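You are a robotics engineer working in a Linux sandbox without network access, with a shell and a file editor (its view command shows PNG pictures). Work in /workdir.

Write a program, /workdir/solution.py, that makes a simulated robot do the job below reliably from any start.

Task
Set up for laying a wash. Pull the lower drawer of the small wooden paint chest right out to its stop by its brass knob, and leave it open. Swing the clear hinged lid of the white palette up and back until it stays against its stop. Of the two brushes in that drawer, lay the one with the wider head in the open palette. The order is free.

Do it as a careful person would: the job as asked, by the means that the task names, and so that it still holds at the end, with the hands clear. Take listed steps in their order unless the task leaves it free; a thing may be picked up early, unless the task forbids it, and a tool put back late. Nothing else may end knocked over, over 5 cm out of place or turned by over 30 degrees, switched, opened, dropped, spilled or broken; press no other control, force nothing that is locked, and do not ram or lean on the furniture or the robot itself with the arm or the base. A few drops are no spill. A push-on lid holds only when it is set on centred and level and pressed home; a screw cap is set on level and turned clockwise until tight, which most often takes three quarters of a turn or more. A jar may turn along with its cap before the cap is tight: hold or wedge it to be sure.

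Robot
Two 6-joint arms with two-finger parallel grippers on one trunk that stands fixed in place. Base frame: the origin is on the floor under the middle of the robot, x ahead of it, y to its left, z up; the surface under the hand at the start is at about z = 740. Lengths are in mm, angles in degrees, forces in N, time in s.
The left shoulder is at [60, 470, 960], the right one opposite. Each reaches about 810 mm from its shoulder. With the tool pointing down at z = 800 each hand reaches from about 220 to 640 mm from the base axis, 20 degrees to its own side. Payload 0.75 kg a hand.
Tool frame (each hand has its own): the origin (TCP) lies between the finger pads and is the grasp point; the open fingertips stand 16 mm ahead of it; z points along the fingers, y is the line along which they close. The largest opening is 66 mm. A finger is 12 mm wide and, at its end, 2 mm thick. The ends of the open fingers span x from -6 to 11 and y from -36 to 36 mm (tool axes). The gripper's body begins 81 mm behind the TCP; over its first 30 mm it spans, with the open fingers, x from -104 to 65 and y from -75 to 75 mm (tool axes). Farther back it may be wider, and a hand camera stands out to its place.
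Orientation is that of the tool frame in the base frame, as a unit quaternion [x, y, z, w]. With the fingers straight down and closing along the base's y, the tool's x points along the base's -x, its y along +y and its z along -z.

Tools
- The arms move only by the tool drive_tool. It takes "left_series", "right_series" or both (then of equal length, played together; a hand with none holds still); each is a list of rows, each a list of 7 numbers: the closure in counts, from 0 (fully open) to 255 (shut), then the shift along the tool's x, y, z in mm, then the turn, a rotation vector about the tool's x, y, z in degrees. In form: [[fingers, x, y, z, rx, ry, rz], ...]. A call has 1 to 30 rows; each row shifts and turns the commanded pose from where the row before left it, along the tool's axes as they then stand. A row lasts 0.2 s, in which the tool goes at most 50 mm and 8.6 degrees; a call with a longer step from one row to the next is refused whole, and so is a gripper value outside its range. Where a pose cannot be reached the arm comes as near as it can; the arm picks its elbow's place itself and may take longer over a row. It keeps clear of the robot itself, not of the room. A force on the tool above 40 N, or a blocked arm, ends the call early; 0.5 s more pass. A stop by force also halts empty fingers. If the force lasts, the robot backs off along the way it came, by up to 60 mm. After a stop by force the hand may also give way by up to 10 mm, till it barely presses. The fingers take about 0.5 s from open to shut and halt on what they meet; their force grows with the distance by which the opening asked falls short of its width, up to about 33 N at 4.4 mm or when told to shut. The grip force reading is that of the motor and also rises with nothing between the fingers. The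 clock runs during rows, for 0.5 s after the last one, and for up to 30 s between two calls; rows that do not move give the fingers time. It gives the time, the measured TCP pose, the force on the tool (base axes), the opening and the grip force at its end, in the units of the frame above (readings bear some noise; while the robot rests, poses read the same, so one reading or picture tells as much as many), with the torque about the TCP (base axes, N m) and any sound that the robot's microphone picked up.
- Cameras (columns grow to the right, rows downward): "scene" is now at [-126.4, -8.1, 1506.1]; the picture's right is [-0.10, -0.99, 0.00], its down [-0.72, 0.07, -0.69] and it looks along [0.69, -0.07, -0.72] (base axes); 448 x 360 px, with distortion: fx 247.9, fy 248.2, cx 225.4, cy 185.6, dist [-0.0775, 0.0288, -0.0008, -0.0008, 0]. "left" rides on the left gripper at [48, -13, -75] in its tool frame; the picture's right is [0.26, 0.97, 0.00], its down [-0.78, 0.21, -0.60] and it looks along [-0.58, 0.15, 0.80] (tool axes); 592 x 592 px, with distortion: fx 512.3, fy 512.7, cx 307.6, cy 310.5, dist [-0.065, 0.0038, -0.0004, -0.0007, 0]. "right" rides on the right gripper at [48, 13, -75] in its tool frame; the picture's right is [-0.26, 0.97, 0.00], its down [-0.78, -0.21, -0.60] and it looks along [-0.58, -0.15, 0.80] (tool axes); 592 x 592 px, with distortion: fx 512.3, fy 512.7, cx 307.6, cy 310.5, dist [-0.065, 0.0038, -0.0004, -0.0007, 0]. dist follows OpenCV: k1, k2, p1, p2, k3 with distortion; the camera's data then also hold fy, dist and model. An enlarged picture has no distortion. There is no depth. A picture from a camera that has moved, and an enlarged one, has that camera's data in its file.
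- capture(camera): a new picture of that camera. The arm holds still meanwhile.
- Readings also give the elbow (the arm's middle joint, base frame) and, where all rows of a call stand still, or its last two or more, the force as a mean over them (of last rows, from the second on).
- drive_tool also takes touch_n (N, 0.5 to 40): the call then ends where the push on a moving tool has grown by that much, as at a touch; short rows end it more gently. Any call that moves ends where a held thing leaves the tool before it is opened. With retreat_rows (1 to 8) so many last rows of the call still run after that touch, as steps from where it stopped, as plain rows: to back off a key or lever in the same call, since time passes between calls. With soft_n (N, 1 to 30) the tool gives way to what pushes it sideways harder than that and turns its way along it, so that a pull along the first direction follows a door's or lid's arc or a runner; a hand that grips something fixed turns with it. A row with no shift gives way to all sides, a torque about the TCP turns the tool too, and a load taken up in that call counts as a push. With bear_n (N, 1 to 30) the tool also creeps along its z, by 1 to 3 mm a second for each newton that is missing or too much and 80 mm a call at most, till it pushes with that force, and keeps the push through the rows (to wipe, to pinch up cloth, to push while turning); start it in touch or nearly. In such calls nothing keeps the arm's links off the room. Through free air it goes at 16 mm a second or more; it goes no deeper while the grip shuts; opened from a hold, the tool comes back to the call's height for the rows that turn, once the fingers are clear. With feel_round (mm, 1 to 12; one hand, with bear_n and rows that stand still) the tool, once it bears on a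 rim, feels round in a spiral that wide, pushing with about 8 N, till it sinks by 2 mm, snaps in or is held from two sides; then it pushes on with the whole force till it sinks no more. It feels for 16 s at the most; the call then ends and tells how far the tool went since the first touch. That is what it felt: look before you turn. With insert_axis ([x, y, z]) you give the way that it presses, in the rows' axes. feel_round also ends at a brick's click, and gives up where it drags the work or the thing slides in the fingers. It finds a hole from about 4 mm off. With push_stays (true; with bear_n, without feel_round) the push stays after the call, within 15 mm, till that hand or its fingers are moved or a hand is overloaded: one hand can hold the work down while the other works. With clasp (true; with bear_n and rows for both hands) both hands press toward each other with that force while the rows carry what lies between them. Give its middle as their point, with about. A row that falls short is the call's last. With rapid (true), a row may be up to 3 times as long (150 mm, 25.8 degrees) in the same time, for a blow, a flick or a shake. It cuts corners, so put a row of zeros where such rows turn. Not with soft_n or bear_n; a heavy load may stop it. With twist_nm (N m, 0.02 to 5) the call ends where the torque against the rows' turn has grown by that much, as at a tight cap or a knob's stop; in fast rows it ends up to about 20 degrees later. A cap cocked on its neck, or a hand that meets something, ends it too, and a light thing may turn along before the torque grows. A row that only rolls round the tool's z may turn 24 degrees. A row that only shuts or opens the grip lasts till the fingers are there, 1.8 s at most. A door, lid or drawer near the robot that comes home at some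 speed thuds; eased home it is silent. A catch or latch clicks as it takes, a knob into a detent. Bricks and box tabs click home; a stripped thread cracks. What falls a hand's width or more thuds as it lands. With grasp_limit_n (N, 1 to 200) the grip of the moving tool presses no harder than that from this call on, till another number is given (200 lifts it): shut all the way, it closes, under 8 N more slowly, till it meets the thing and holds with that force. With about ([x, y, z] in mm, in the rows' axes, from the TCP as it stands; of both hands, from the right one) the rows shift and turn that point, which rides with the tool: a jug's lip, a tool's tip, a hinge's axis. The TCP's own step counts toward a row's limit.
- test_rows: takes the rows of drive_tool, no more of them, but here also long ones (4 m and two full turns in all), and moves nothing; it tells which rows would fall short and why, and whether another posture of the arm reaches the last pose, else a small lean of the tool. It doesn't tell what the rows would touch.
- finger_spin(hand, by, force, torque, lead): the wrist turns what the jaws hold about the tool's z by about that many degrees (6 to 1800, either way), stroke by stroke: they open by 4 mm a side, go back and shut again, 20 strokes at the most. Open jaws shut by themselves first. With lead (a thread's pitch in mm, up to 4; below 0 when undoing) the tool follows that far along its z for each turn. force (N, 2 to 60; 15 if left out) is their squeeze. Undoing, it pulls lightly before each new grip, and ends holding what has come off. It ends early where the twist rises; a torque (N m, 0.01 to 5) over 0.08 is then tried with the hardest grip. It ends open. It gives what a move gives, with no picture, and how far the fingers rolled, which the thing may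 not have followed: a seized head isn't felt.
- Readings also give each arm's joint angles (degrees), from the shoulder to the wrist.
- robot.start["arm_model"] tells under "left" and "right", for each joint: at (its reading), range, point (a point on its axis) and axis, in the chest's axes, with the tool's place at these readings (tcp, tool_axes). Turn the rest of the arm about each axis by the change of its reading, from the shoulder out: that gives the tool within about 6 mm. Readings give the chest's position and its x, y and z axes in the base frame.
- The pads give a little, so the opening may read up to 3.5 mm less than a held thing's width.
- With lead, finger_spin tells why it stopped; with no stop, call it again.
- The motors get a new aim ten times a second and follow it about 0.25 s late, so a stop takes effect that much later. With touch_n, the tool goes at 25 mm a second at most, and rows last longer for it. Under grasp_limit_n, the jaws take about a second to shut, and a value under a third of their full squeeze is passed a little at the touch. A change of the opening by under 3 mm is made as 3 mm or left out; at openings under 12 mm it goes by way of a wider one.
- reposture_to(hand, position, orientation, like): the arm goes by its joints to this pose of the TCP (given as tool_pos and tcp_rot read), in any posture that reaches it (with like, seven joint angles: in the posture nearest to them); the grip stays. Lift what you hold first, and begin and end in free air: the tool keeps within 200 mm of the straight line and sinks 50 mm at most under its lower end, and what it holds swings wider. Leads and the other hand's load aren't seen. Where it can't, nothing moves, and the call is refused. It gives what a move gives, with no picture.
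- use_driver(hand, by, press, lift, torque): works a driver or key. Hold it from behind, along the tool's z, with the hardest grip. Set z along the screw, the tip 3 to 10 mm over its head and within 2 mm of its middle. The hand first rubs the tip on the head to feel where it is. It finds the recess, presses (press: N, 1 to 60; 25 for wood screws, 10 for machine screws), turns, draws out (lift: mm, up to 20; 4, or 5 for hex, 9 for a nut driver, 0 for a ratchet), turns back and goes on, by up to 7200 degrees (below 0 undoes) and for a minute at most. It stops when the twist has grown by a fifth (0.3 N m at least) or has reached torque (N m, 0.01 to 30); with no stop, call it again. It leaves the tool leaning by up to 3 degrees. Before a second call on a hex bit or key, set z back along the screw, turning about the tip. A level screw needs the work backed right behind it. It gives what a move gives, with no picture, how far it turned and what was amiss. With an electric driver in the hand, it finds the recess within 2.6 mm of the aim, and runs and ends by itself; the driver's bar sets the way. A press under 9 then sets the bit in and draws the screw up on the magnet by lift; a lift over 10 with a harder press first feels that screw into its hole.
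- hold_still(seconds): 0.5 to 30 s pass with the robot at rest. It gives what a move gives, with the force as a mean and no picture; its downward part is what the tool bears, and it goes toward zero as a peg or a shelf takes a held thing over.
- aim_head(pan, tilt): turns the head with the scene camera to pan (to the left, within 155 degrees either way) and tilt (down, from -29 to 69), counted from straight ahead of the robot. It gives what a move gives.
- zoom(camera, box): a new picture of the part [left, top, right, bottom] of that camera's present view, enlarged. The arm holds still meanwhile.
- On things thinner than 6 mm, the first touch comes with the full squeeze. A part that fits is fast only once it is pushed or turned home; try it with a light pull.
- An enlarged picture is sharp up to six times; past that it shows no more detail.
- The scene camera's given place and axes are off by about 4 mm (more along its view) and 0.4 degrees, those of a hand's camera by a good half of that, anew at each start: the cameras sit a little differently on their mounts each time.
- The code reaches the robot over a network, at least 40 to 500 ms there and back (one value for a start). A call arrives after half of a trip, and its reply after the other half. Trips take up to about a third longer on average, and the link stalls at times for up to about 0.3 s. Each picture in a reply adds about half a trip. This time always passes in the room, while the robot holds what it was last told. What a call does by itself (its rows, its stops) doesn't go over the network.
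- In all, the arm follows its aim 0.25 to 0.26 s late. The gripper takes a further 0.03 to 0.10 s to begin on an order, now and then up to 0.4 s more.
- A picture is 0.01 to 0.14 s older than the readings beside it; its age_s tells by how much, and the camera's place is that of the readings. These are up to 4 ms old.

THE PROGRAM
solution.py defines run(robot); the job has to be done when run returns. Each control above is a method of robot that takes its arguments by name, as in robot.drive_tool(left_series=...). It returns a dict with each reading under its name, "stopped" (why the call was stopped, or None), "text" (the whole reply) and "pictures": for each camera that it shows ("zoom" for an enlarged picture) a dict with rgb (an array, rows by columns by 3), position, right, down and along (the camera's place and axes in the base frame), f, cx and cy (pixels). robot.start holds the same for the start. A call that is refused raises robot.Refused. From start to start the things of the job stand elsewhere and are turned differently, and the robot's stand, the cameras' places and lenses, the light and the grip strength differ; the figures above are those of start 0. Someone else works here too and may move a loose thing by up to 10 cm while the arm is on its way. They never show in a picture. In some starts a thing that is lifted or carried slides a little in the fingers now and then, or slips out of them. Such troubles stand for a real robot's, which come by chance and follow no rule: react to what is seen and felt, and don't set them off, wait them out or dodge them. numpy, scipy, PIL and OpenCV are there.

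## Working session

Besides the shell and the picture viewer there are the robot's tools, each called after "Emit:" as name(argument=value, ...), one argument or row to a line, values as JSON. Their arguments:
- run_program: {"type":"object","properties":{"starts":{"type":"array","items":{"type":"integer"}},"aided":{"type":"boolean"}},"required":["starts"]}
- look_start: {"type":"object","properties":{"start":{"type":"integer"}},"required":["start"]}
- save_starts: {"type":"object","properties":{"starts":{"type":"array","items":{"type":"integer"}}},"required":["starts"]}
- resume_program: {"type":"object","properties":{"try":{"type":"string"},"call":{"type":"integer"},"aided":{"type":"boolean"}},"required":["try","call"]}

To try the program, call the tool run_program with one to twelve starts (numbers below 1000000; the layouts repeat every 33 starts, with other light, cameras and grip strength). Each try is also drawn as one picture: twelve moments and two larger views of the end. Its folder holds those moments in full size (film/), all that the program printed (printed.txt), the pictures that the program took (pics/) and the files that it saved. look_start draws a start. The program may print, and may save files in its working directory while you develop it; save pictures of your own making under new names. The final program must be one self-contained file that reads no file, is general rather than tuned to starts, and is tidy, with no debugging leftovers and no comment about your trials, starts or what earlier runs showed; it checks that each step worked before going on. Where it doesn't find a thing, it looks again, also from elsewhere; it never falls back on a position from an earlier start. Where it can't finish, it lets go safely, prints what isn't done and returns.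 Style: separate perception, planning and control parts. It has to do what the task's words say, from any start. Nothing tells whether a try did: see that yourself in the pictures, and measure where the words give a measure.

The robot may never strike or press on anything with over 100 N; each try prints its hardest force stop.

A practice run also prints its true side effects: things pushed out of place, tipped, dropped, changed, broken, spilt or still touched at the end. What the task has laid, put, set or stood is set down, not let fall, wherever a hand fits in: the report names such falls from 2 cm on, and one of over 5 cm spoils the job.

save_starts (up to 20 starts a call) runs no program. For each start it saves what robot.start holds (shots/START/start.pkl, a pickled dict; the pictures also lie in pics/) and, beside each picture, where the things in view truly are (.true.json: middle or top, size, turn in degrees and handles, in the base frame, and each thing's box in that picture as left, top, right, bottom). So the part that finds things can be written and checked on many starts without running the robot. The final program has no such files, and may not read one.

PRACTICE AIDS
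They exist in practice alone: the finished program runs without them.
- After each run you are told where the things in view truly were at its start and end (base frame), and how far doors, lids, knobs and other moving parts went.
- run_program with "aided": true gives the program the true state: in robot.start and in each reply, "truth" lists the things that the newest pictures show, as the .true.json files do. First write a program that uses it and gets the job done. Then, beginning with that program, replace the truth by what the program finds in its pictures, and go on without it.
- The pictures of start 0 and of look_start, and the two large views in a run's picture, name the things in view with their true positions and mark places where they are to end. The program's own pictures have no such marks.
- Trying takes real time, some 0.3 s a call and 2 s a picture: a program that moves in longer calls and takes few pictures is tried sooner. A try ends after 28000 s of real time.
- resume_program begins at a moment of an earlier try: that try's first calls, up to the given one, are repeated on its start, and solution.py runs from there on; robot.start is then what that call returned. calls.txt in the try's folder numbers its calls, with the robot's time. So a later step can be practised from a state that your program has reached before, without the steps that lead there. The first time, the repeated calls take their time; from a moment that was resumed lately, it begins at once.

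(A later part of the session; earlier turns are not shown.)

```bash
cd /workdir; ls; cmp solution.py bak/solution_ctx10a.py && echo same; diff -r src bak/ctx10a && echo srcsame; wc -l src/* solution.py
```

```text
bak
build.sh
dev
last.py
mont.py
nt.sh
pics
runs
shots
solution.py
src
start0
sub.py
summ.py
v
same
srcsame
   205 src/0_geometry.py
   413 src/1_perception.py
   635 src/2_planning.py
   164 src/3_control.py
   559 src/4_job.py
  1954 solution.py
  3930 total
```

Emit:
run_program(
  starts=[234,235,236,237,238,239,240,241,242,243,244,245],
)

```text
start 234: the program ran to its end; ended at 896 s after 334 calls; force stops 0; side effects: none; picture: runs/090_start234/film.png
truly, at the start (base frame, mm): lower paint drawer middle [734.0, -241.0, 769.0], slid to 0.0 (shut 0.0, open 155.0); palette lid middle [391.0, 177.0, 784.0], turned to -0.0 degrees (shut 0.0, open 109.0); palette middle [392.0, 180.0, 756.0], turned -113.0 degrees
truly, at the end (base frame, mm): lower paint drawer middle [583.0, -254.0, 769.0], slid to 152.6 (shut 0.0, open 155.0); palette lid middle [506.0, 335.0, 853.0], turned to 109.0 degrees (shut 0.0, open 109.0); wide wash brush middle [386.0, 202.0, 750.0], turned 143.0 degrees; palette middle [399.0, 190.0, 756.0], turned -127.0 degrees
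truly, parts that move: lower paint drawer slides from 0 (shut) to 155 (open) mm: 0 at the start, 0 to 155 on the way, 152.6 at the end; palette lid turns from 0 (shut) to 109 (open) degrees: -0 at the start, -0 to 109 on the way, 109 at the end; upper paint drawer slides from 0 (shut) to 155 (open) mm: 0 at the start, 0 to 0 on the way, 0 at the end; easel frame turns from 0 (shut) to 7 (open) degrees: 0 at the start, 0 to 0 on the way, 0 at the end
Trouble: stopped in row 5 (right hand): the held thing left the tool; the commanded pose is now the measured one
Done.

start 235: the program ran to its end; ended at 716 s after 256 calls; force stops 0; side effects: none; picture: runs/090_start235/film.png
truly, at the start (base frame, mm): lower paint drawer middle [784.0, -291.0, 769.0], slid to 0.0 (shut 0.0, open 155.0); palette lid middle [336.0, 19.0, 784.0], turned to -0.0 degrees (shut 0.0, open 109.0); palette middle [339.0, 19.0, 756.0], turned -178.0 degrees
truly, at the end (base frame, mm): lower paint drawer middle [629.0, -304.0, 769.0], slid to 153.4 (shut 0.0, open 155.0); palette lid middle [533.0, 93.0, 853.0], turned to 109.0 degrees (shut 0.0, open 109.0); wide wash brush middle [359.0, 36.0, 751.0], turned -37.0 degrees; palette middle [368.0, 20.0, 756.0], turned -156.0 degrees
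truly, parts that move: lower paint drawer slides from 0 (shut) to 155 (open) mm: 0 at the start, 0 to 155 on the way, 153.4 at the end; palette lid turns from 0 (shut) to 109 (open) degrees: -0 at the start, -0 to 109 on the way, 109 at the end; upper paint drawer slides from 0 (shut) to 155 (open) mm: 0 at the start, 0 to 0 on the way, 0 at the end
Done.

start 236: the program ran to its end; ended at 834 s after 290 calls; force stops 0; side effects: none; picture: runs/090_start236/film.png
truly, at the start (base frame, mm): lower paint drawer middle [684.0, -241.0, 769.0], slid to 0.0 (shut 0.0, open 155.0); palette lid middle [397.0, 212.0, 784.0], turned to -0.0 degrees (shut 0.0, open 109.0); palette middle [396.0, 215.0, 756.0], turned -65.0 degrees
truly, at the end (base frame, mm): lower paint drawer middle [529.0, -255.0, 769.0], slid to 153.6 (shut 0.0, open 155.0); palette lid middle [338.0, 379.0, 853.0], turned to 109.0 degrees (shut 0.0, open 109.0); wide wash brush middle [395.0, 209.0, 751.0], turned 175.0 degrees; palette middle [409.0, 213.0, 756.0], turned -67.0 degrees
truly, parts that move: lower paint drawer slides from 0 (shut) to 155 (open) mm: 0 at the start, 0 to 155 on the way, 153.6 at the end; palette lid turns from 0 (shut) to 109 (open) degrees: -0 at the start, -0 to 109 on the way, 109 at the end; upper paint drawer slides from 0 (shut) to 155 (open) mm: 0 at the start, 0 to 0 on the way, 0 at the end
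Done.

start 237: the program ran to its end; ended at 222 s after 80 calls; force stops 0; side effects: lower drawer was not taken as far as it goes; picture: runs/090_start237/film.png
truly, at the start (base frame, mm): lower paint drawer middle [796.0, 385.0, 769.0], slid to 0.0 (shut 0.0, open 155.0); palette lid middle [290.0, 368.0, 784.0], turned to -0.0 degrees (shut 0.0, open 109.0); palette middle [291.0, 366.0, 756.0], turned 107.0 degrees
truly, at the end (base frame, mm): lower paint drawer middle [796.0, 385.0, 769.0], slid to 0.0 (shut 0.0, open 155.0); palette lid middle [291.0, 369.0, 784.0], turned to -0.0 degrees (shut 0.0, open 109.0); palette middle [292.0, 367.0, 756.0], turned 107.0 degrees; sponge middle [361.0, 813.0, 756.0]
truly, parts that move: lower paint drawer slides from 0 (shut) to 155 (open) mm: 0 at the start, 0 to 0 on the way, 0 at the end; palette lid turns from 0 (shut) to 109 (open) degrees: -0 at the start, -0 to -0 on the way, -0 at the end; upper paint drawer slides from 0 (shut) to 155 (open) mm: 0 at the start, 0 to 0 on the way, 0 at the end
Trouble: the palette has no room to stand open beside the open drawer within 5 cm of its place
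Not done: the lid is not open; the drawer is not at its stop; the wide brush is not in the palette

start 238: the program ran to its end; ended at 1202 s after 385 calls; force stops 1, the hardest at 42 N; side effects: none; picture: runs/090_start238/film.png
truly, at the start (base frame, mm): lower paint drawer middle [784.0, -191.0, 769.0], slid to 0.0 (shut 0.0, open 155.0); palette lid middle [405.0, 184.0, 784.0], turned to -0.0 degrees (shut 0.0, open 109.0); palette middle [405.0, 181.0, 756.0], turned 90.0 degrees
truly, at the end (base frame, mm): lower paint drawer middle [629.0, -206.0, 769.0], slid to 153.8 (shut 0.0, open 155.0); palette lid middle [453.0, -8.0, 853.0], turned to 109.0 degrees (shut 0.0, open 109.0); wide wash brush middle [398.0, 172.0, 750.0], turned 172.0 degrees; palette middle [388.0, 160.0, 756.0], turned 111.0 degrees
truly, parts that move: lower paint drawer slides from 0 (shut) to 155 (open) mm: 0 at the start, 0 to 155 on the way, 153.8 at the end; palette lid turns from 0 (shut) to 109 (open) degrees: -0 at the start, -0 to 109 on the way, 109 at the end; upper paint drawer slides from 0 (shut) to 155 (open) mm: 0 at the start, 0 to 0 on the way, 0 at the end
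Trouble: stopped in row 20 (right hand): the force on the tool passed its limit at 42 N (the readings are from after the stop); the commanded pose is now the measured one
Trouble: the brush has slid in the fingers
Trouble: the brush has slid in the fingers
Done.

start 239: the program ran to its end; ended at 255 s after 89 calls; force stops 0; side effects: lower drawer was not taken as far as it goes; picture: runs/090_start239/film.png
truly, at the start (base frame, mm): lower paint drawer middle [734.0, -191.0, 769.0], slid to 0.0 (shut 0.0, open 155.0); palette lid middle [462.0, -12.0, 784.0], turned to -0.0 degrees (shut 0.0, open 109.0); palette middle [465.0, -11.0, 756.0], turned -174.0 degrees
truly, at the end (base frame, mm): lower paint drawer middle [734.0, -191.0, 769.0], slid to 0.0 (shut 0.0, open 155.0); palette lid middle [462.0, -12.0, 784.0], turned to -0.0 degrees (shut 0.0, open 109.0); palette middle [465.0, -11.0, 756.0], turned -174.0 degrees
truly, parts that move: lower paint drawer slides from 0 (shut) to 155 (open) mm: 0 at the start, 0 to 0 on the way, 0 at the end; palette lid turns from 0 (shut) to 109 (open) degrees: -0 at the start, -0 to -0 on the way, -0 at the end; upper paint drawer slides from 0 (shut) to 155 (open) mm: 0 at the start, 0 to 0 on the way, 0 at the end
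Trouble: the palette has no room to stand open beside the open drawer within 5 cm of its place
Not done: the lid is not open; the drawer is not at its stop; the wide brush is not in the palette

start 240: the program ran to its end; ended at 740 s after 269 calls; force stops 0; side effects: none; picture: runs/090_start240/film.png
truly, at the start (base frame, mm): lower paint drawer middle [734.0, -241.0, 769.0], slid to 0.0 (shut 0.0, open 155.0); palette lid middle [404.0, 32.0, 784.0], turned to -0.0 degrees (shut 0.0, open 109.0); palette middle [405.0, 29.0, 756.0], turned 107.0 degrees
truly, at the end (base frame, mm): lower paint drawer middle [576.0, -256.0, 769.0], slid to 154.2 (shut 0.0, open 155.0); palette lid middle [480.0, -84.0, 853.0], turned to 109.0 degrees (shut 0.0, open 109.0); wide wash brush middle [399.0, 83.0, 750.0], turned -117.0 degrees; palette middle [380.0, 66.0, 756.0], turned 124.0 degrees
truly, parts that move: lower paint drawer slides from 0 (shut) to 155 (open) mm: 0 at the start, 0 to 155 on the way, 154.2 at the end; palette lid turns from 0 (shut) to 109 (open) degrees: -0 at the start, -0 to 109 on the way, 109 at the end; upper paint drawer slides from 0 (shut) to 155 (open) mm: 0 at the start, 0 to 0 on the way, 0 at the end
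Done.

start 241: the program ran to its end; ended at 690 s after 246 calls; force stops 0; side effects: none; picture: runs/090_start241/film.png
truly, at the start (base frame, mm): lower paint drawer middle [835.0, -240.0, 769.0], slid to 0.0 (shut 0.0, open 155.0); palette lid middle [451.0, -10.0, 784.0], turned to -0.0 degrees (shut 0.0, open 109.0); palette middle [450.0, -7.0, 756.0], turned -70.0 degrees
truly, at the end (base frame, mm): lower paint drawer middle [677.0, -255.0, 769.0], slid to 155.0 (shut 0.0, open 155.0); palette lid middle [391.0, 184.0, 853.0], turned to 109.0 degrees (shut 0.0, open 109.0); wide wash brush middle [435.0, 10.0, 752.0], turned -130.0 degrees; palette middle [452.0, 14.0, 756.0], turned -70.0 degrees
truly, parts that move: lower paint drawer slides from 0 (shut) to 155 (open) mm: 0 at the start, 0 to 155 on the way, 155 at the end; palette lid turns from 0 (shut) to 109 (open) degrees: -0 at the start, -0 to 109 on the way, 109 at the end; upper paint drawer slides from 0 (shut) to 155 (open) mm: 0 at the start, 0 to 0 on the way, 0 at the end
Done.

start 242: the program ran to its end; ended at 881 s after 318 calls; force stops 0; side effects: none; picture: runs/090_start242/film.png
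truly, at the start (base frame, mm): lower paint drawer middle [834.0, -241.0, 769.0], slid to 0.0 (shut 0.0, open 155.0); palette lid middle [508.0, 198.0, 784.0], turned to -0.0 degrees (shut 0.0, open 109.0); palette middle [508.0, 201.0, 756.0], turned -87.0 degrees
truly, at the end (base frame, mm): lower paint drawer middle [678.0, -256.0, 769.0], slid to 154.4 (shut 0.0, open 155.0); palette lid middle [471.0, 371.0, 853.0], turned to 109.0 degrees (shut 0.0, open 109.0); wide wash brush middle [463.0, 185.0, 751.0], turned 156.0 degrees; palette middle [482.0, 191.0, 756.0], turned -87.0 degrees
truly, parts that move: lower paint drawer slides from 0 (shut) to 155 (open) mm: 0 at the start, 0 to 155 on the way, 154.4 at the end; palette lid turns from 0 (shut) to 109 (open) degrees: -0 at the start, -0 to 109 on the way, 109 at the end; upper paint drawer slides from 0 (shut) to 155 (open) mm: 0 at the start, 0 to 0 on the way, 0 at the end
Trouble: a hand is held up on its way
Done.

start 243: the program ran to its end; ended at 708 s after 254 calls; force stops 0; side effects: none; picture: runs/090_start243/film.png
truly, at the start (base frame, mm): lower paint drawer middle [735.0, -290.0, 769.0], slid to 0.0 (shut 0.0, open 155.0); palette lid middle [394.0, 142.0, 784.0], turned to -0.0 degrees (shut 0.0, open 109.0); palette middle [397.0, 143.0, 756.0], turned -161.0 degrees
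truly, at the end (base frame, mm): lower paint drawer middle [578.0, -305.0, 769.0], slid to 154.1 (shut 0.0, open 155.0); palette lid middle [566.0, 201.0, 853.0], turned to 109.0 degrees (shut 0.0, open 109.0); wide wash brush middle [389.0, 159.0, 752.0], turned 140.0 degrees; palette middle [396.0, 141.0, 756.0], turned -160.0 degrees
truly, parts that move: lower paint drawer slides from 0 (shut) to 155 (open) mm: 0 at the start, 0 to 155 on the way, 154.1 at the end; palette lid turns from 0 (shut) to 109 (open) degrees: -0 at the start, -0 to 109 on the way, 109 at the end; upper paint drawer slides from 0 (shut) to 155 (open) mm: 0 at the start, 0 to 0 on the way, 0 at the end
Done.

start 244: the program ran to its end; ended at 2016 s after 694 calls; force stops 0; side effects: palette lid is still touched; picture: runs/090_start244/film.png
truly, at the start (base frame, mm): lower paint drawer middle [734.0, -191.0, 769.0], slid to 0.0 (shut 0.0, open 155.0); palette lid middle [390.0, 104.0, 784.0], turned to -0.0 degrees (shut 0.0, open 109.0); palette middle [387.0, 103.0, 756.0], turned 32.0 degrees
truly, at the end (base frame, mm): lower paint drawer middle [578.0, -215.0, 769.0], slid to 154.3 (shut 0.0, open 155.0); palette lid middle [217.0, 60.0, 864.0], turned to 97.3 degrees (shut 0.0, open 109.0); wide wash brush middle [350.0, 85.0, 750.0], turned -77.0 degrees; palette middle [370.0, 105.0, 756.0], turned 16.0 degrees
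truly, parts that move: lower paint drawer slides from 0 (shut) to 155 (open) mm: 0 at the start, 0 to 155 on the way, 154.3 at the end; palette lid turns from 0 (shut) to 109 (open) degrees: -0 at the start, -0 to 109 on the way, 97.3 at the end; upper paint drawer slides from 0 (shut) to 155 (open) mm: 0 at the start, 0 to 0 on the way, 0 at the end; dryer switch slides from 0 (shut) to 12 (open) mm: 0 at the start, 0 to 0 on the way, 0 at the end; easel frame turns from 0 (shut) to 7 (open) degrees: 0 at the start, 0 to 0 on the way, 0 at the end
Trouble: the palette does not lie as it did
Trouble: the palette does not lie as it did
Trouble: the palette does not lie as it did
Trouble: the palette does not lie as it did
Trouble: the palette does not lie as it did
Trouble: the palette does not lie as it did
Trouble: the palette does not lie as it did
Done.

start 245: the program ran to its end; ended at 660 s after 256 calls; force stops 0; side effects: none; picture: runs/090_start245/film.png
truly, at the start (base frame, mm): lower paint drawer middle [734.0, -291.0, 769.0], slid to 0.0 (shut 0.0, open 155.0); palette lid middle [417.0, 100.0, 784.0], turned to -0.0 degrees (shut 0.0, open 109.0); palette middle [414.0, 99.0, 756.0], turned 28.0 degrees
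truly, at the end (base frame, mm): lower paint drawer middle [579.0, -304.0, 769.0], slid to 153.6 (shut 0.0, open 155.0); palette lid middle [236.0, 66.0, 853.0], turned to 109.0 degrees (shut 0.0, open 109.0); wide wash brush middle [392.0, 72.0, 754.0], turned -64.0 degrees; palette middle [414.0, 97.0, 756.0], turned 10.0 degrees
truly, parts that move: lower paint drawer slides from 0 (shut) to 155 (open) mm: 0 at the start, 0 to 155 on the way, 153.6 at the end; palette lid turns from 0 (shut) to 109 (open) degrees: -0 at the start, -0 to 109 on the way, 109 at the end; upper paint drawer slides from 0 (shut) to 155 (open) mm: 0 at the start, 0 to 0 on the way, 0 at the end
Done.
```

```bash
cd /workdir; ls runs/090_start244 runs/090_start244/film; ls runs/090_start244/pics | wc -l; cat runs/090_start244/printed.txt
```

```text
runs/090_start244:
calls.txt
film
film.png
pics
printed.txt
solution.py

runs/090_start244/film:
00_0s.png
01_40s.png
02_134s.png
03_213s.png
04_329s.png
05_491s.png
06_689s.png
07_851s.png
08_1050s.png
09_1301s.png
10_1782s.png
11_2016s.png
434
Trouble: the palette does not lie as it did
Trouble: the palette does not lie as it did
Trouble: the palette does not lie as it did
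Trouble: the palette does not lie as it did
Trouble: the palette does not lie as it did
Trouble: the palette does not lie as it did
Trouble: the palette does not lie as it did
Done.
```

View /workdir/runs/090_start244/film.png

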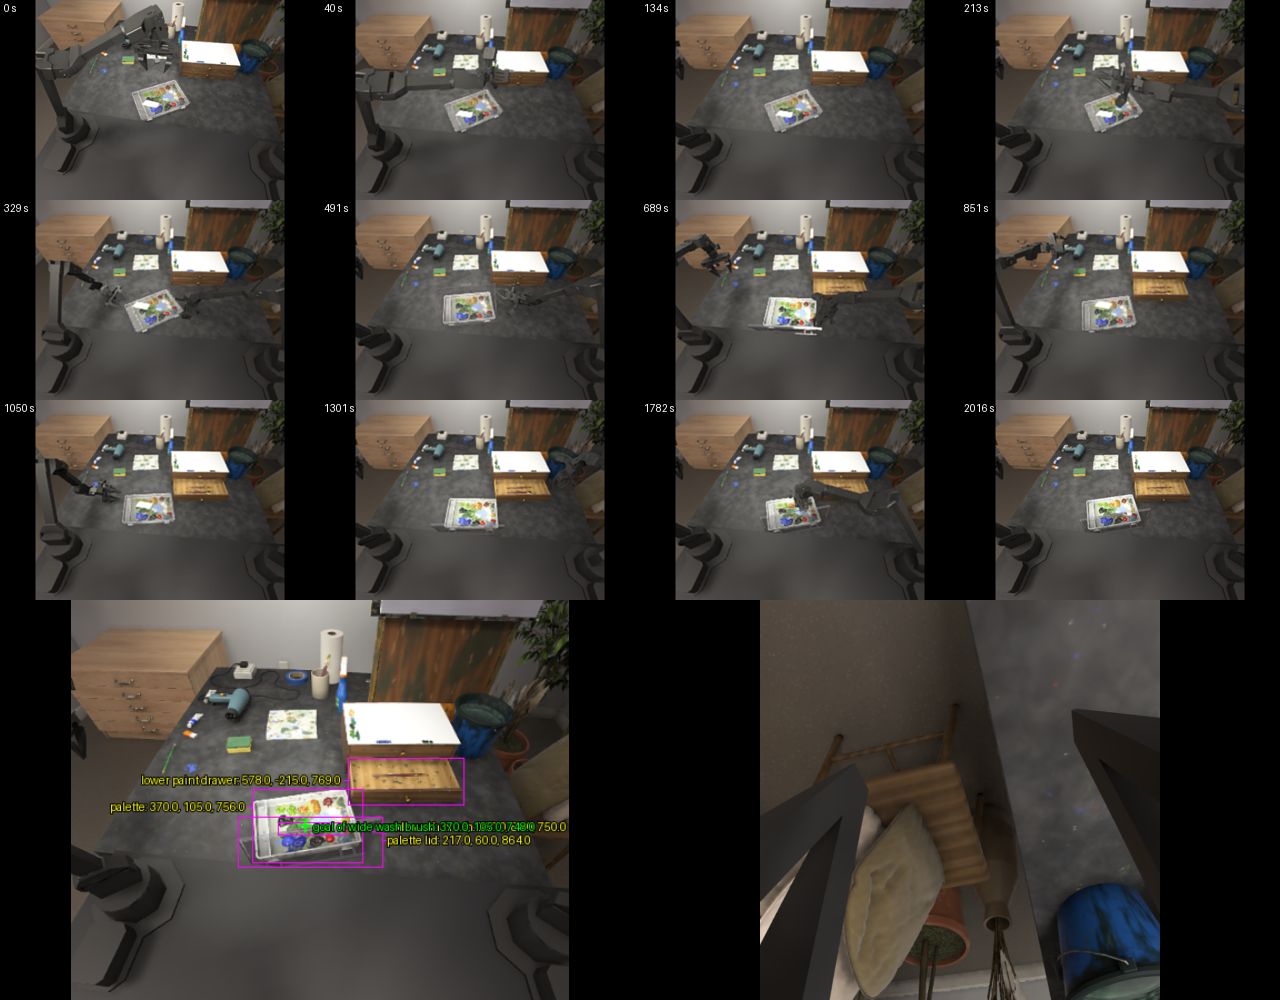

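```bash
cd /workdir; cat src/4_job.py
```

```text
# ======================================================================================
# The job
# ======================================================================================

HEAD_POSES = ((5, 52), (35, 55), (-25, 52), (5, 40))
PRY_FORCE = 20.0
HARDEST_PRY = 38.0
SHOVE_FORCE = 5.0
FLOOR_FORCE = 5.0
NEARLY_OUT = DRAWER_TRAVEL - 15
MOST_TROUBLES = 20


class Job:
    """Looks at the scene, does the next step that is missing, and looks again."""

    def __init__(self, robot):
        self.motion = Motion(robot)
        self.arms = self.motion.arms
        self.eyes = Eyes(robot)
        self.pry_force = PRY_FORCE
        self.palette = self.home = self.chest = self.board = self.paints = self.veiled = self.brush = None
        self.holder = self.grip = self.stop_seen = None
        self.lid_angle = self.travel = self.press_down = self.shoves = self.returns = 0
        self.unlatched = self.pulled = False
        self.narrow = []

    # ---- getting about ----

    @property
    def models(self):
        return {name: arm.model for name, arm in self.arms.items()}

    def other(self, arm):
        return next(other for other in self.arms.values() if other is not arm)

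    def furniture(self):
        return furniture(self.chest, self.travel)

    def things(self):
        return TRUNK if self.home is None else [*self.furniture(), *palette_boxes(self.palette, self.lid_angle)]

    def obstacles(self, arm):
        return [*ROOM, *self.things(), *arm_boxes(self.other(arm).model, self.other(arm).joints)]

    def go(self, arm, joints):
        load = place(np.linalg.inv(self.grip), BRUSH_OUTLINE) if arm is self.holder else NO_LOAD
        for waypoint in plan_transit(arm.model, arm.joints, joints, arm.width, self.obstacles(arm), load):
            self.motion.follow({arm.name: waypoint}, 28)

    def begin(self, move, opening=None):
        if move.score == -np.inf:
            raise Trouble("the next move is out of reach")
        if opening is not None:
            self.motion.jaws(move.name, opening)
        self.go(self.arms[move.name], move.joints[0])

    def park(self):
        for arm in self.arms.values():
            if abs(arm.joints - parked(arm.model)).max() > 8:
                self.go(arm, parked(arm.model))

    def withdraw(self):
        """After a trouble, takes the fingers back from whatever they are at."""
        if self.holder and not holds_brush(self.holder.width):
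            self.holder = None
        for arm in self.arms.values():
            if arm is not self.holder and arm.opening == 0:
                self.motion.jaws(arm.name, arm.width + 14)
            for _ in range(3):
                with contextlib.suppress(Trouble):
                    escape = plan_escape(arm.model, arm.joints, arm.width, self.obstacles(arm))
                    self.motion.arrive({arm.name: escape}, 8, within=20)
                    break

    # ---- looking ----

    def palette_view(self, palette):
        return self.eyes.close_up(palette, (-135, -185, RIM_Z), (135, 185, RIM_Z))

    def paint_colours(self):
        return vividness(self.palette_view(self.palette), self.palette)

    def board_view(self):
        return self.eyes.close_up(self.chest, (-70, -130, BOARD_Z), (320, 270, BOARD_Z))

    def look_from_hand(self, spot):
        arm = self.other(self.holder) if self.holder else self.arms["left" if spot[1] > 0 else "right"]
        for joints in plan_looks(arm.model, spot, 330, self.obstacles(arm), 2):
            self.motion.jaws(arm.name, FULL_OPENING)
            self.go(arm, joints)
            yield self.eyes.from_hand(arm)

    def find_palette(self):
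        """Looks where the palette was, then at every light rectangle off the chest. Once known, its paints tell it."""
        def guesses():
            if self.palette is not None:
                yield self.palette
            for frame in light_rectangles(self.eyes.overview(), TRAY_HALF + 3, RIM_Z - 6):
                if gaps(place(frame, [RIM_Z * Z]), chest_boxes(self.chest)).min() > 0:
                    yield frame

        for guess in guesses():
            if self.paints is None:
                palette, share = fit_tray(self.palette_view(guess), guess)
            else:
                guess = track_paint(self.paints, self.palette_view(guess), guess)
                palette, share = (None, 0) if guess is None else fit_rim(self.palette_view(guess), guess, (6, 3))
            note("share", share, guess, palette)
            if share > 0.5:
                return palette
        raise Trouble("the palette is not to be seen")

    def find_chest(self):
        for board in light_rectangles(self.eyes.overview(), BOARD_HALF, BOARD_Z):
            guess = board @ shift(-BOARD_MIDDLE * X)
            chest = fit_chest(self.eyes.close_up(guess, (0, -200, TABLE_Z), (20, 200, BOARD_Z)), guess)
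            if chest is not None:
                return chest
        raise Trouble("the paint chest is not to be seen")

    def follow_chest(self):
        before, self.board = self.board, self.board_view()
        self.chest = track_chest(before, self.board, self.chest)

    def follow_drawer(self):
        """A drawer whose knob does not show through the open lid is taken to stand as it was last seen or felt."""
        travel = measure_travel(self.eyes.close_up(self.chest, (-200, -90, KNOB_Z), (40, 90, KNOB_Z)), self.chest)
        if travel is not None:
            self.travel = travel
            if self.pulled:
                self.stop_seen = self.stop_seen or travel
                self.pulled = travel > max(NEARLY_OUT, self.stop_seen - 4)
                note("stop", self.travel, self.stop_seen)

    def wide_brush(self, brushes, floor):
        """The wide one of the brushes on one floor, or None. Among the paints a ferrule cannot be measured,
        but no other brush than the one that was picked up can have got there."""
        if floor == DRAWER_FLOOR and len(brushes) > 1 and not self.narrow:
            self.narrow = brushes[1:]
        for brush in brushes:
            if (self.grip is not None if floor == TRAY_FLOOR else is_wide(brush)) and is_new(brush.frame, self.narrow):
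                return brush.frame
        return None

    def find_brush(self):
        """Looks in the drawer and in the palette, from the head and then from a hand, and last over the table."""
        def from_head(spot):
            return [self.eyes.close_up(shift(spot), (-170, -190, 0), (170, 190, 0))]

        likely = [place(self.chest, [-50, 0, DRAWER_FLOOR]), place(self.palette, TRAY_FLOOR * Z)]
        table = place(self.chest @ TABLE_EDGE, points(*grid((120, 320), (200, 0, 400, -200, 600)), TABLE_Z))
        for spots, look in ((likely, from_head), (likely, self.look_from_hand), (table, from_head)):
            for spot in spots:
                for view in look(spot):
                    brushes = [brush for brush in find_brushes(view, shift(spot + HANDLE_RADIUS * Z), 200)
                               if floor_at(brush.frame[:3, 3], self.palette, self.chest) == spot[2]]
                    note("brush", spot[2], *[[b.frame, b.width] for b in brushes])
                    wide = self.wide_brush(brushes, spot[2])
                    if wide is not None:
                        return wide
        raise Trouble("the wide brush is not to be seen")

    def first_look(self):
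        for pan, tilt in HEAD_POSES:
            self.eyes.turn(pan, tilt)
            with contextlib.suppress(Trouble):
                self.chest = self.find_chest()
                self.palette = self.find_palette()
                self.home, self.paints = self.palette, paint_features(self.palette_view(self.palette), self.palette)
                return
        raise Trouble("the palette and the paint chest are not both to be seen")

    def survey(self):
        """Sees where everything is and how far the job has got."""
        self.park()
        if self.home is None:
            self.first_look()
        self.palette = self.find_palette()
        if self.veiled is not None:
            self.lid_angle = LID_STOP if is_unveiled(self.paint_colours(), self.veiled) else 0.0
        if self.travel < 5:
            with contextlib.suppress(Trouble):
                self.chest = self.find_chest()
            self.board = self.board_view()
        else:
            self.follow_chest()
        self.follow_drawer()
        note("survey", self.palette, self.chest, self.lid_angle, self.travel)
        self.brush = None
        if self.travel > NEARLY_OUT and self.lid_angle and not self.holder:
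            self.brush = self.find_brush()
            self.park()

    def calibrate(self):
        """Learns where the fingers of one arm truly are, from pictures of the palette."""
        arm = next(arm for arm in self.arms.values() if arm.model is arm.nominal)
        looks = []
        for joints in plan_looks(arm.nominal, place(self.palette, RIM_Z * Z), 330, self.obstacles(arm), 6):
            self.go(arm, joints)
            looks.append((arm.joints, self.eyes.picture(arm.name)))
        self.park()
        self.confirm_palette()
        model, share = fit_arm(arm.name, looks, self.paints, self.palette)
        note("cal", share)
        if share < 0.55:
            raise Trouble(f"the {arm.name} hand's pictures of the palette do not agree")
        arm.model = model

    # ---- the palette ----

    def confirm_palette(self, within=5.0):
        """Makes sure that the tray lies level where it did; gives the little that it has shifted."""
        view = self.palette_view(self.palette)
        guess = track_paint(self.paints, view, self.palette)
        palette, share = fit_rim(view, self.palette) if guess is None else fit_rim(view, guess, (6, 3))
        note("confirm", share, mismatch(palette, self.palette), guess is not None and mismatch(guess, self.palette))
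        if share < 0.25 or mismatch(palette, self.palette) > within or is_tipped(self.paints, view, palette):
            raise Trouble("the palette does not lie as it did")
        return (palette - self.palette)[:3, 3]

    def approach(self, moves):
        for move in sorted(moves, key=score_of):
            self.begin(move, FULL_OPENING)
        self.confirm_palette()
        self.motion.arrive(at(moves, 1))
        self.confirm_palette()

    def squeeze(self, moves, stage, force, pace=4):
        """Both hands press toward each other while they go through a part of their moves."""
        paths = at(moves, stage)
        front, rear = (self.arms[name].model.tool(np.atleast_2d(path)[-1]) for name, path in paths.items())
        across = unit((rear - front)[:3, 3] * [1, 1, 0])
        self.motion.follow(paths, pace, dict(zip(paths, force * np.array([1.1 * across - 0.05 * Z, -0.9 * across]))))

    def clasp(self, moves, force):
        self.approach(moves)
        self.squeeze(moves, 2, 0.15 * force)
        self.motion.rest(moves[1].name)
        self.squeeze(moves, 2, force)

    def unclasp(self, moves, on, off, above):
        self.squeeze(moves, on, 0)
        self.motion.arrive(at(moves, off), 6, within=5)
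        self.motion.arrive(at(moves, above), within=10)

    def worth_shoving(self, goal):
        """Each further shove toward a goal needs a better reason."""
        return mismatch(goal, self.palette) > 3 + 3 * self.shoves

    def drag(self, move):
        self.approach([move])
        self.motion.follow(at([move], [2, 3, 4]), 4)
        note("tab", self.motion.miss(move.name, move.joints[4]))
        if abs(self.motion.jaws(move.name, 0) - TAB_WIDTH) > 4:
            raise Trouble("the fingers missed the lid's tab")
        note("hold", self.arms[move.name].width)
        self.motion.arrive(at([move], slice(5, -2)), 6, within=3)
        self.motion.jaws(move.name, FULL_OPENING)
        self.motion.arrive(at([move], [-2, -1]), 6, within=10)

    def nudge(self, move):
        note("nudge", move)
        self.approach([move])
        self.motion.arrive(at([move], slice(2, -2)), 5, within=5)
        self.motion.arrive(at([move], [-2, -1]), 6, within=10)

    def shove(self, goal):
        moves = plan_shove(self.models, self.palette, goal, self.furniture())
        note("shove", goal, moves)
        if len(moves) == 1:
            self.drag(*moves)
        else:
            self.clasp(moves, SHOVE_FORCE)
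            self.squeeze(moves, slice(3, -2), SHOVE_FORCE, 6)
            self.unclasp(moves, -3, -2, -1)
        self.shoves += 1

    def pry(self):
        """Undoes the catch. If the tray has risen with the lid, it is set down, and the next time is harder."""
        moves = plan_pry(self.models, self.palette, self.furniture(), self.pry_force)
        note("pry", moves, self.pry_force, [m.joints[2:-2, 2].min() for m in moves])
        try:
            self.clasp(moves, 0.6 * self.pry_force)
            self.squeeze(moves, 3, 0.9 * self.pry_force)
            self.squeeze(moves, 4, self.pry_force)
            self.squeeze(moves, 5, self.pry_force)
        except Overload:
            self.pry_force -= 3
            raise
        self.pry_force = min(self.pry_force + 8, HARDEST_PRY)
        self.squeeze(moves, 5, SHOVE_FORCE)
        self.unlatched, self.shoves = not is_tipped(self.paints, self.palette_view(self.palette), self.palette), 0
        if self.unlatched:
            self.unclasp(moves, -3, -2, -1)
        else:
            self.unclasp(moves, [4, 3, 2], 1, 0)

    def unlatch(self):
        end = plan_open_place(self.models, self.palette, self.home, self.chest, self.furniture())
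        spot = plan_pry_place(self.models, self.palette, end, self.chest, self.furniture(), self.pry_force)
        if self.worth_shoving(spot):
            self.shove(spot)
        else:
            self.pry()

    @contextlib.contextmanager
    def else_lower_lid(self, lift, stage):
        """On a trouble, the hand that bears the lid goes back the way it came."""
        try:
            yield
        except Trouble:
            self.lid_angle = 0
            self.motion.arrive(at(lift, slice(stage - 1, 0, -1)), 5, within=5)
            raise

    def swing(self):
        """Swings the lid to its stop. If the tray rises with it, the catch still holds."""
        moves = plan_swing(self.models, self.palette, self.furniture())
        note("swing", moves)
        if total(moves) == -np.inf:
            raise Trouble("no arm can follow the lid")
        lift, last = moves[:1], moves[-1:]
        self.veiled = self.paint_colours()
        self.approach(lift)
        self.unlatched = False
        self.motion.arrive(at(lift, 2), 6)
        for stage in (3, 4):
            self.motion.follow(at(lift, stage), 6)
            with self.else_lower_lid(lift, stage):
                self.confirm_palette(16)
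        self.motion.follow(at(lift, slice(5, -1)), 10)
        if len(moves) > 1:
            self.lid_angle = lid_angle_at(self.palette, self.arms[lift[0].name].tool) - 5
            with contextlib.suppress(Trouble):
                last = [displaced(self.models[last[0].name], last[0], self.confirm_palette(40))]
            with self.else_lower_lid(lift, -2):
                self.begin(last[0], FULL_OPENING)
                self.motion.arrive(at(last, 1))
            self.motion.follow(at(last, slice(2, 6)), 8)
            self.motion.arrive(at(lift, -1), 8, within=10)
            self.motion.follow(at(last, slice(6, -1)), 10)
        self.lid_angle = LID_STOP
        self.motion.arrive(at(last, -1), 8, within=10)

    def open_up(self):
        """Makes room for the lid and the drawer if need be, and opens the one that had better come first."""
        spot = plan_open_place(self.models, self.palette, self.home, self.chest, self.furniture())
        if self.worth_shoving(spot):
            self.shove(spot)
        elif not self.pulled and plan_opening(self.models, self.palette, self.chest)[0]:
            self.pull()
        else:
            self.swing()

    def work_on_lid(self):
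        """A palette that has got to where it can neither be opened nor held is first nudged back."""
        try:
            (self.open_up if self.unlatched else self.unlatch)()
        except Impasse:
            move = plan_nudge(self.models, self.palette, self.home, self.furniture())
            if move is None:
                raise
            self.nudge(move)

    def put_back(self):
        self.returns += 1
        move = plan_return(self.models, self.palette, self.home, self.chest, self.furniture())
        self.begin(move, BRUSH_OPENING)
        self.motion.arrive(at([move], 0))
        self.confirm_palette()
        self.motion.arrive(at([move], 1), 7, within=2)
        if abs(self.motion.jaws(move.name, 0) - TRAY_WALL) > 2.5:
            raise Trouble("the fingers missed the palette's wall")
        note("tow", move, self.arms[move.name].width)
        self.motion.arrive(at([move], [2, 3, 4]), 5, within=3)
        self.motion.jaws(move.name, BRUSH_OPENING)
        self.motion.arrive(at([move], -1), 7, within=10)

    # ---- the drawer ----

    def take_knob(self):
        move = plan_pull(self.models, self.chest, self.travel, [*TRUNK, *palette_boxes(self.palette, self.lid_angle)])
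        arm = self.arms[move.name]
        self.begin(move, KNOB_OPENING)
        self.motion.arrive(at([move], 0))
        expected = place(self.chest, [-self.travel, 0, KNOB_Z])
        knob = find_knob(self.eyes.from_hand(arm), expected)
        if knob is None:
            raise Trouble("the knob is not where it was")
        self.confirm_palette()
        move = displaced(arm.model, move, knob - expected)
        self.motion.arrive(at([move], 1), 7)
        if abs(self.motion.jaws(arm.name, 0) - KNOB_SIZE) > 5:
            raise Trouble("the fingers missed the knob")
        note("knob", move, knob - expected)
        return move

    def draw_to_stop(self, move):
        """Pulls until the light chest begins to come along, or the hand gets no farther.
        If the chest comes along early, the next pull bears down on the knob to keep it in place."""
        arm, chests, travels = self.arms[move.name], [self.chest], [self.travel]
        for stage in range(2, len(PULLS) + 1):
            self.motion.follow(at([move], stage), 8, {arm.name: -self.press_down * Z})
            self.follow_chest()
            self.travel = -place(np.linalg.inv(self.chest), arm.tool[:3, 3])[0]
            travels.append(self.travel)
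            note("pulling", stage, self.travel, mismatch(self.chest, chests[0]), arm.width)
            if self.travel < NEARLY_OUT:
                chests.append(self.chest)
            elif mismatch(self.chest, chests[-1]) > 1.5 or (stage > 6 and self.travel - travels[-3] < 2):
                return
            if mismatch(self.chest, chests[0]) > 15:
                self.press_down += 8
                raise Trouble("the chest came along with its drawer")
        raise Trouble("the drawer has not come to its stop")

    def pull(self):
        """A drawer that was already out, and tears its knob from the fingers, is at its stop too."""
        move = self.take_knob()
        with contextlib.suppress(Slip) if self.travel > NEARLY_OUT else contextlib.nullcontext():
            self.draw_to_stop(move)
        self.motion.rest(move.name)
        self.motion.jaws(move.name, KNOB_OPENING)
        self.travel, self.pulled, self.stop_seen = DRAWER_TRAVEL, True, None
        self.motion.arrive(at([move], [-2, -1]), 8, within=10)

    # ---- the brush ----

    def check_hold(self, arm):
        note("hold", arm.name, arm.width)
        if not holds_brush(arm.width):
            raise Trouble("the brush is not between the fingers")

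    def pick(self):
        grip, move = plan_pick(self.models, self.brush, self.palette, self.things())
        arm = self.arms[move.name]
        self.begin(move, FULL_OPENING)
        self.motion.arrive(at([move], 0))
        aside = sight_handle(self.eyes.from_hand(arm), self.brush, station_of(grip))
        note("pick", move, aside)
        if aside is None:
            raise Trouble("the brush is not where it was")
        moves = [displaced(arm.model, move, aside * self.brush[:3, 1])]
        self.motion.jaws(arm.name, BRUSH_OPENING)
        self.motion.arrive(at(moves, [1, 2]), 8)
        self.motion.follow(at(moves, 3), 5, {arm.name: -FLOOR_FORCE * Z})
        note("floor", self.motion.miss(arm.name, moves[0].joints[3]))
        self.motion.jaws(arm.name, 0)
        self.check_hold(arm)
        self.holder, self.grip = arm, grip
        self.motion.follow(at(moves, [2, 1, 0]), 8)
        self.check_hold(arm)

    def confirm_grip(self):
        """Makes sure that the brush sits in the fingers as it did; if not, learns how it sits now."""
        tool = self.holder.tool
        grip = sight_grip(self.eyes.close_up(tool, (-130, 0, -110), (130, 0, 130)), tool, self.grip)
        note("grip", grip is not None and place(self.grip @ np.linalg.inv(grip), points([0, 70], 0, 0)).ravel())
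        if grip is not None and has_slid(self.grip, grip):
            self.grip = grip
            raise Trouble("the brush has slid in the fingers")

    def hand_over(self):
        giver, taker = self.holder, self.other(self.holder)
        grip, (give, take) = plan_meeting(giver.model, self.grip, taker.model, self.palette,
                                          self.eyes.wide.position, self.things())
        note("meet", give, take)
        self.begin(give)
        self.motion.arrive(at([give], 1))
        self.begin(take, KNOB_OPENING)
        self.check_hold(giver)
        self.confirm_grip()
        self.motion.arrive(at([take], 1), 7)
        if not holds_brush(self.motion.jaws(taker.name, 0)):
            self.leave()
            raise Trouble("the other hand missed the brush")
        self.holder, self.grip = taker, grip
        self.motion.jaws(giver.name, KNOB_OPENING)
        self.motion.arrive(at([give], 0), 8, within=10)
        self.go(giver, parked(giver.model))

    def set_down(self, move):
        self.check_hold(self.holder)
        self.motion.arrive(at([move], [1, 2]), 8)
        self.motion.arrive(at([move], 3), 5, within=5)
        note("down", self.motion.miss(move.name, move.joints[3]))
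        self.motion.jaws(move.name, BRUSH_OPENING)
        self.holder = None
        self.motion.arrive(at([move], [2, 1, 0]), 8, within=10)

    def move_brush(self):
        if not self.holder:
            self.pick()
        if plan_lay(self.holder.model, self.grip, self.palette, self.things()).score < EASY_SCORE:
            self.hand_over()
        move = plan_lay(self.holder.model, self.grip, self.palette, self.things())
        note("lay", move)
        self.begin(move)
        self.confirm_palette()
        self.set_down(move)

    # ---- the whole ----

    @property
    def laid(self):
        return self.brush is not None and lies_in_tray(self.brush, self.palette)

    @property
    def in_place(self):
        return self.home is None or not has_strayed(self.palette, self.home)

    def missing(self):
        parts = {"the lid is not open": self.lid_angle == LID_STOP,
                 "the drawer is not at its stop": self.pulled,
                 "the wide brush is not in the palette": self.laid,
                 "the palette is not back in its place": self.in_place}
        return [text for text, done in parts.items() if not done]

    def next_step(self):
        if any(arm.model is arm.nominal for arm in self.arms.values()):
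            return self.calibrate
        if not self.lid_angle:
            return self.work_on_lid
        if self.holder:
            return self.move_brush
        if not self.in_place and (self.returns < 3 or (self.pulled and self.laid)):
            return self.put_back
        return self.move_brush if self.travel > NEARLY_OUT and not self.laid else self.pull

    def leave(self):
        self.withdraw()
        if self.holder:
            move = plan_put_aside(self.holder.model, self.grip, self.chest, self.things())
            self.begin(move)
            self.set_down(move)
        self.park()


def run(robot):
    job = Job(robot)
    troubles = 0
    for _ in range(30):
        try:
            if troubles:
                job.withdraw()
            job.survey()
            if not job.missing() or troubles == MOST_TROUBLES:
                break
            job.next_step()()
        except (Trouble, robot.Refused) as trouble:
            print("Trouble:", trouble)
            note("TROUBLE", trouble)
            troubles += 1
            if troubles > MOST_TROUBLES or isinstance(trouble, Impasse):
                break
    with contextlib.suppress(Trouble, robot.Refused):
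        job.leave()
    print("Not done: " + "; ".join(job.missing()) if job.missing() else "Done.")
```

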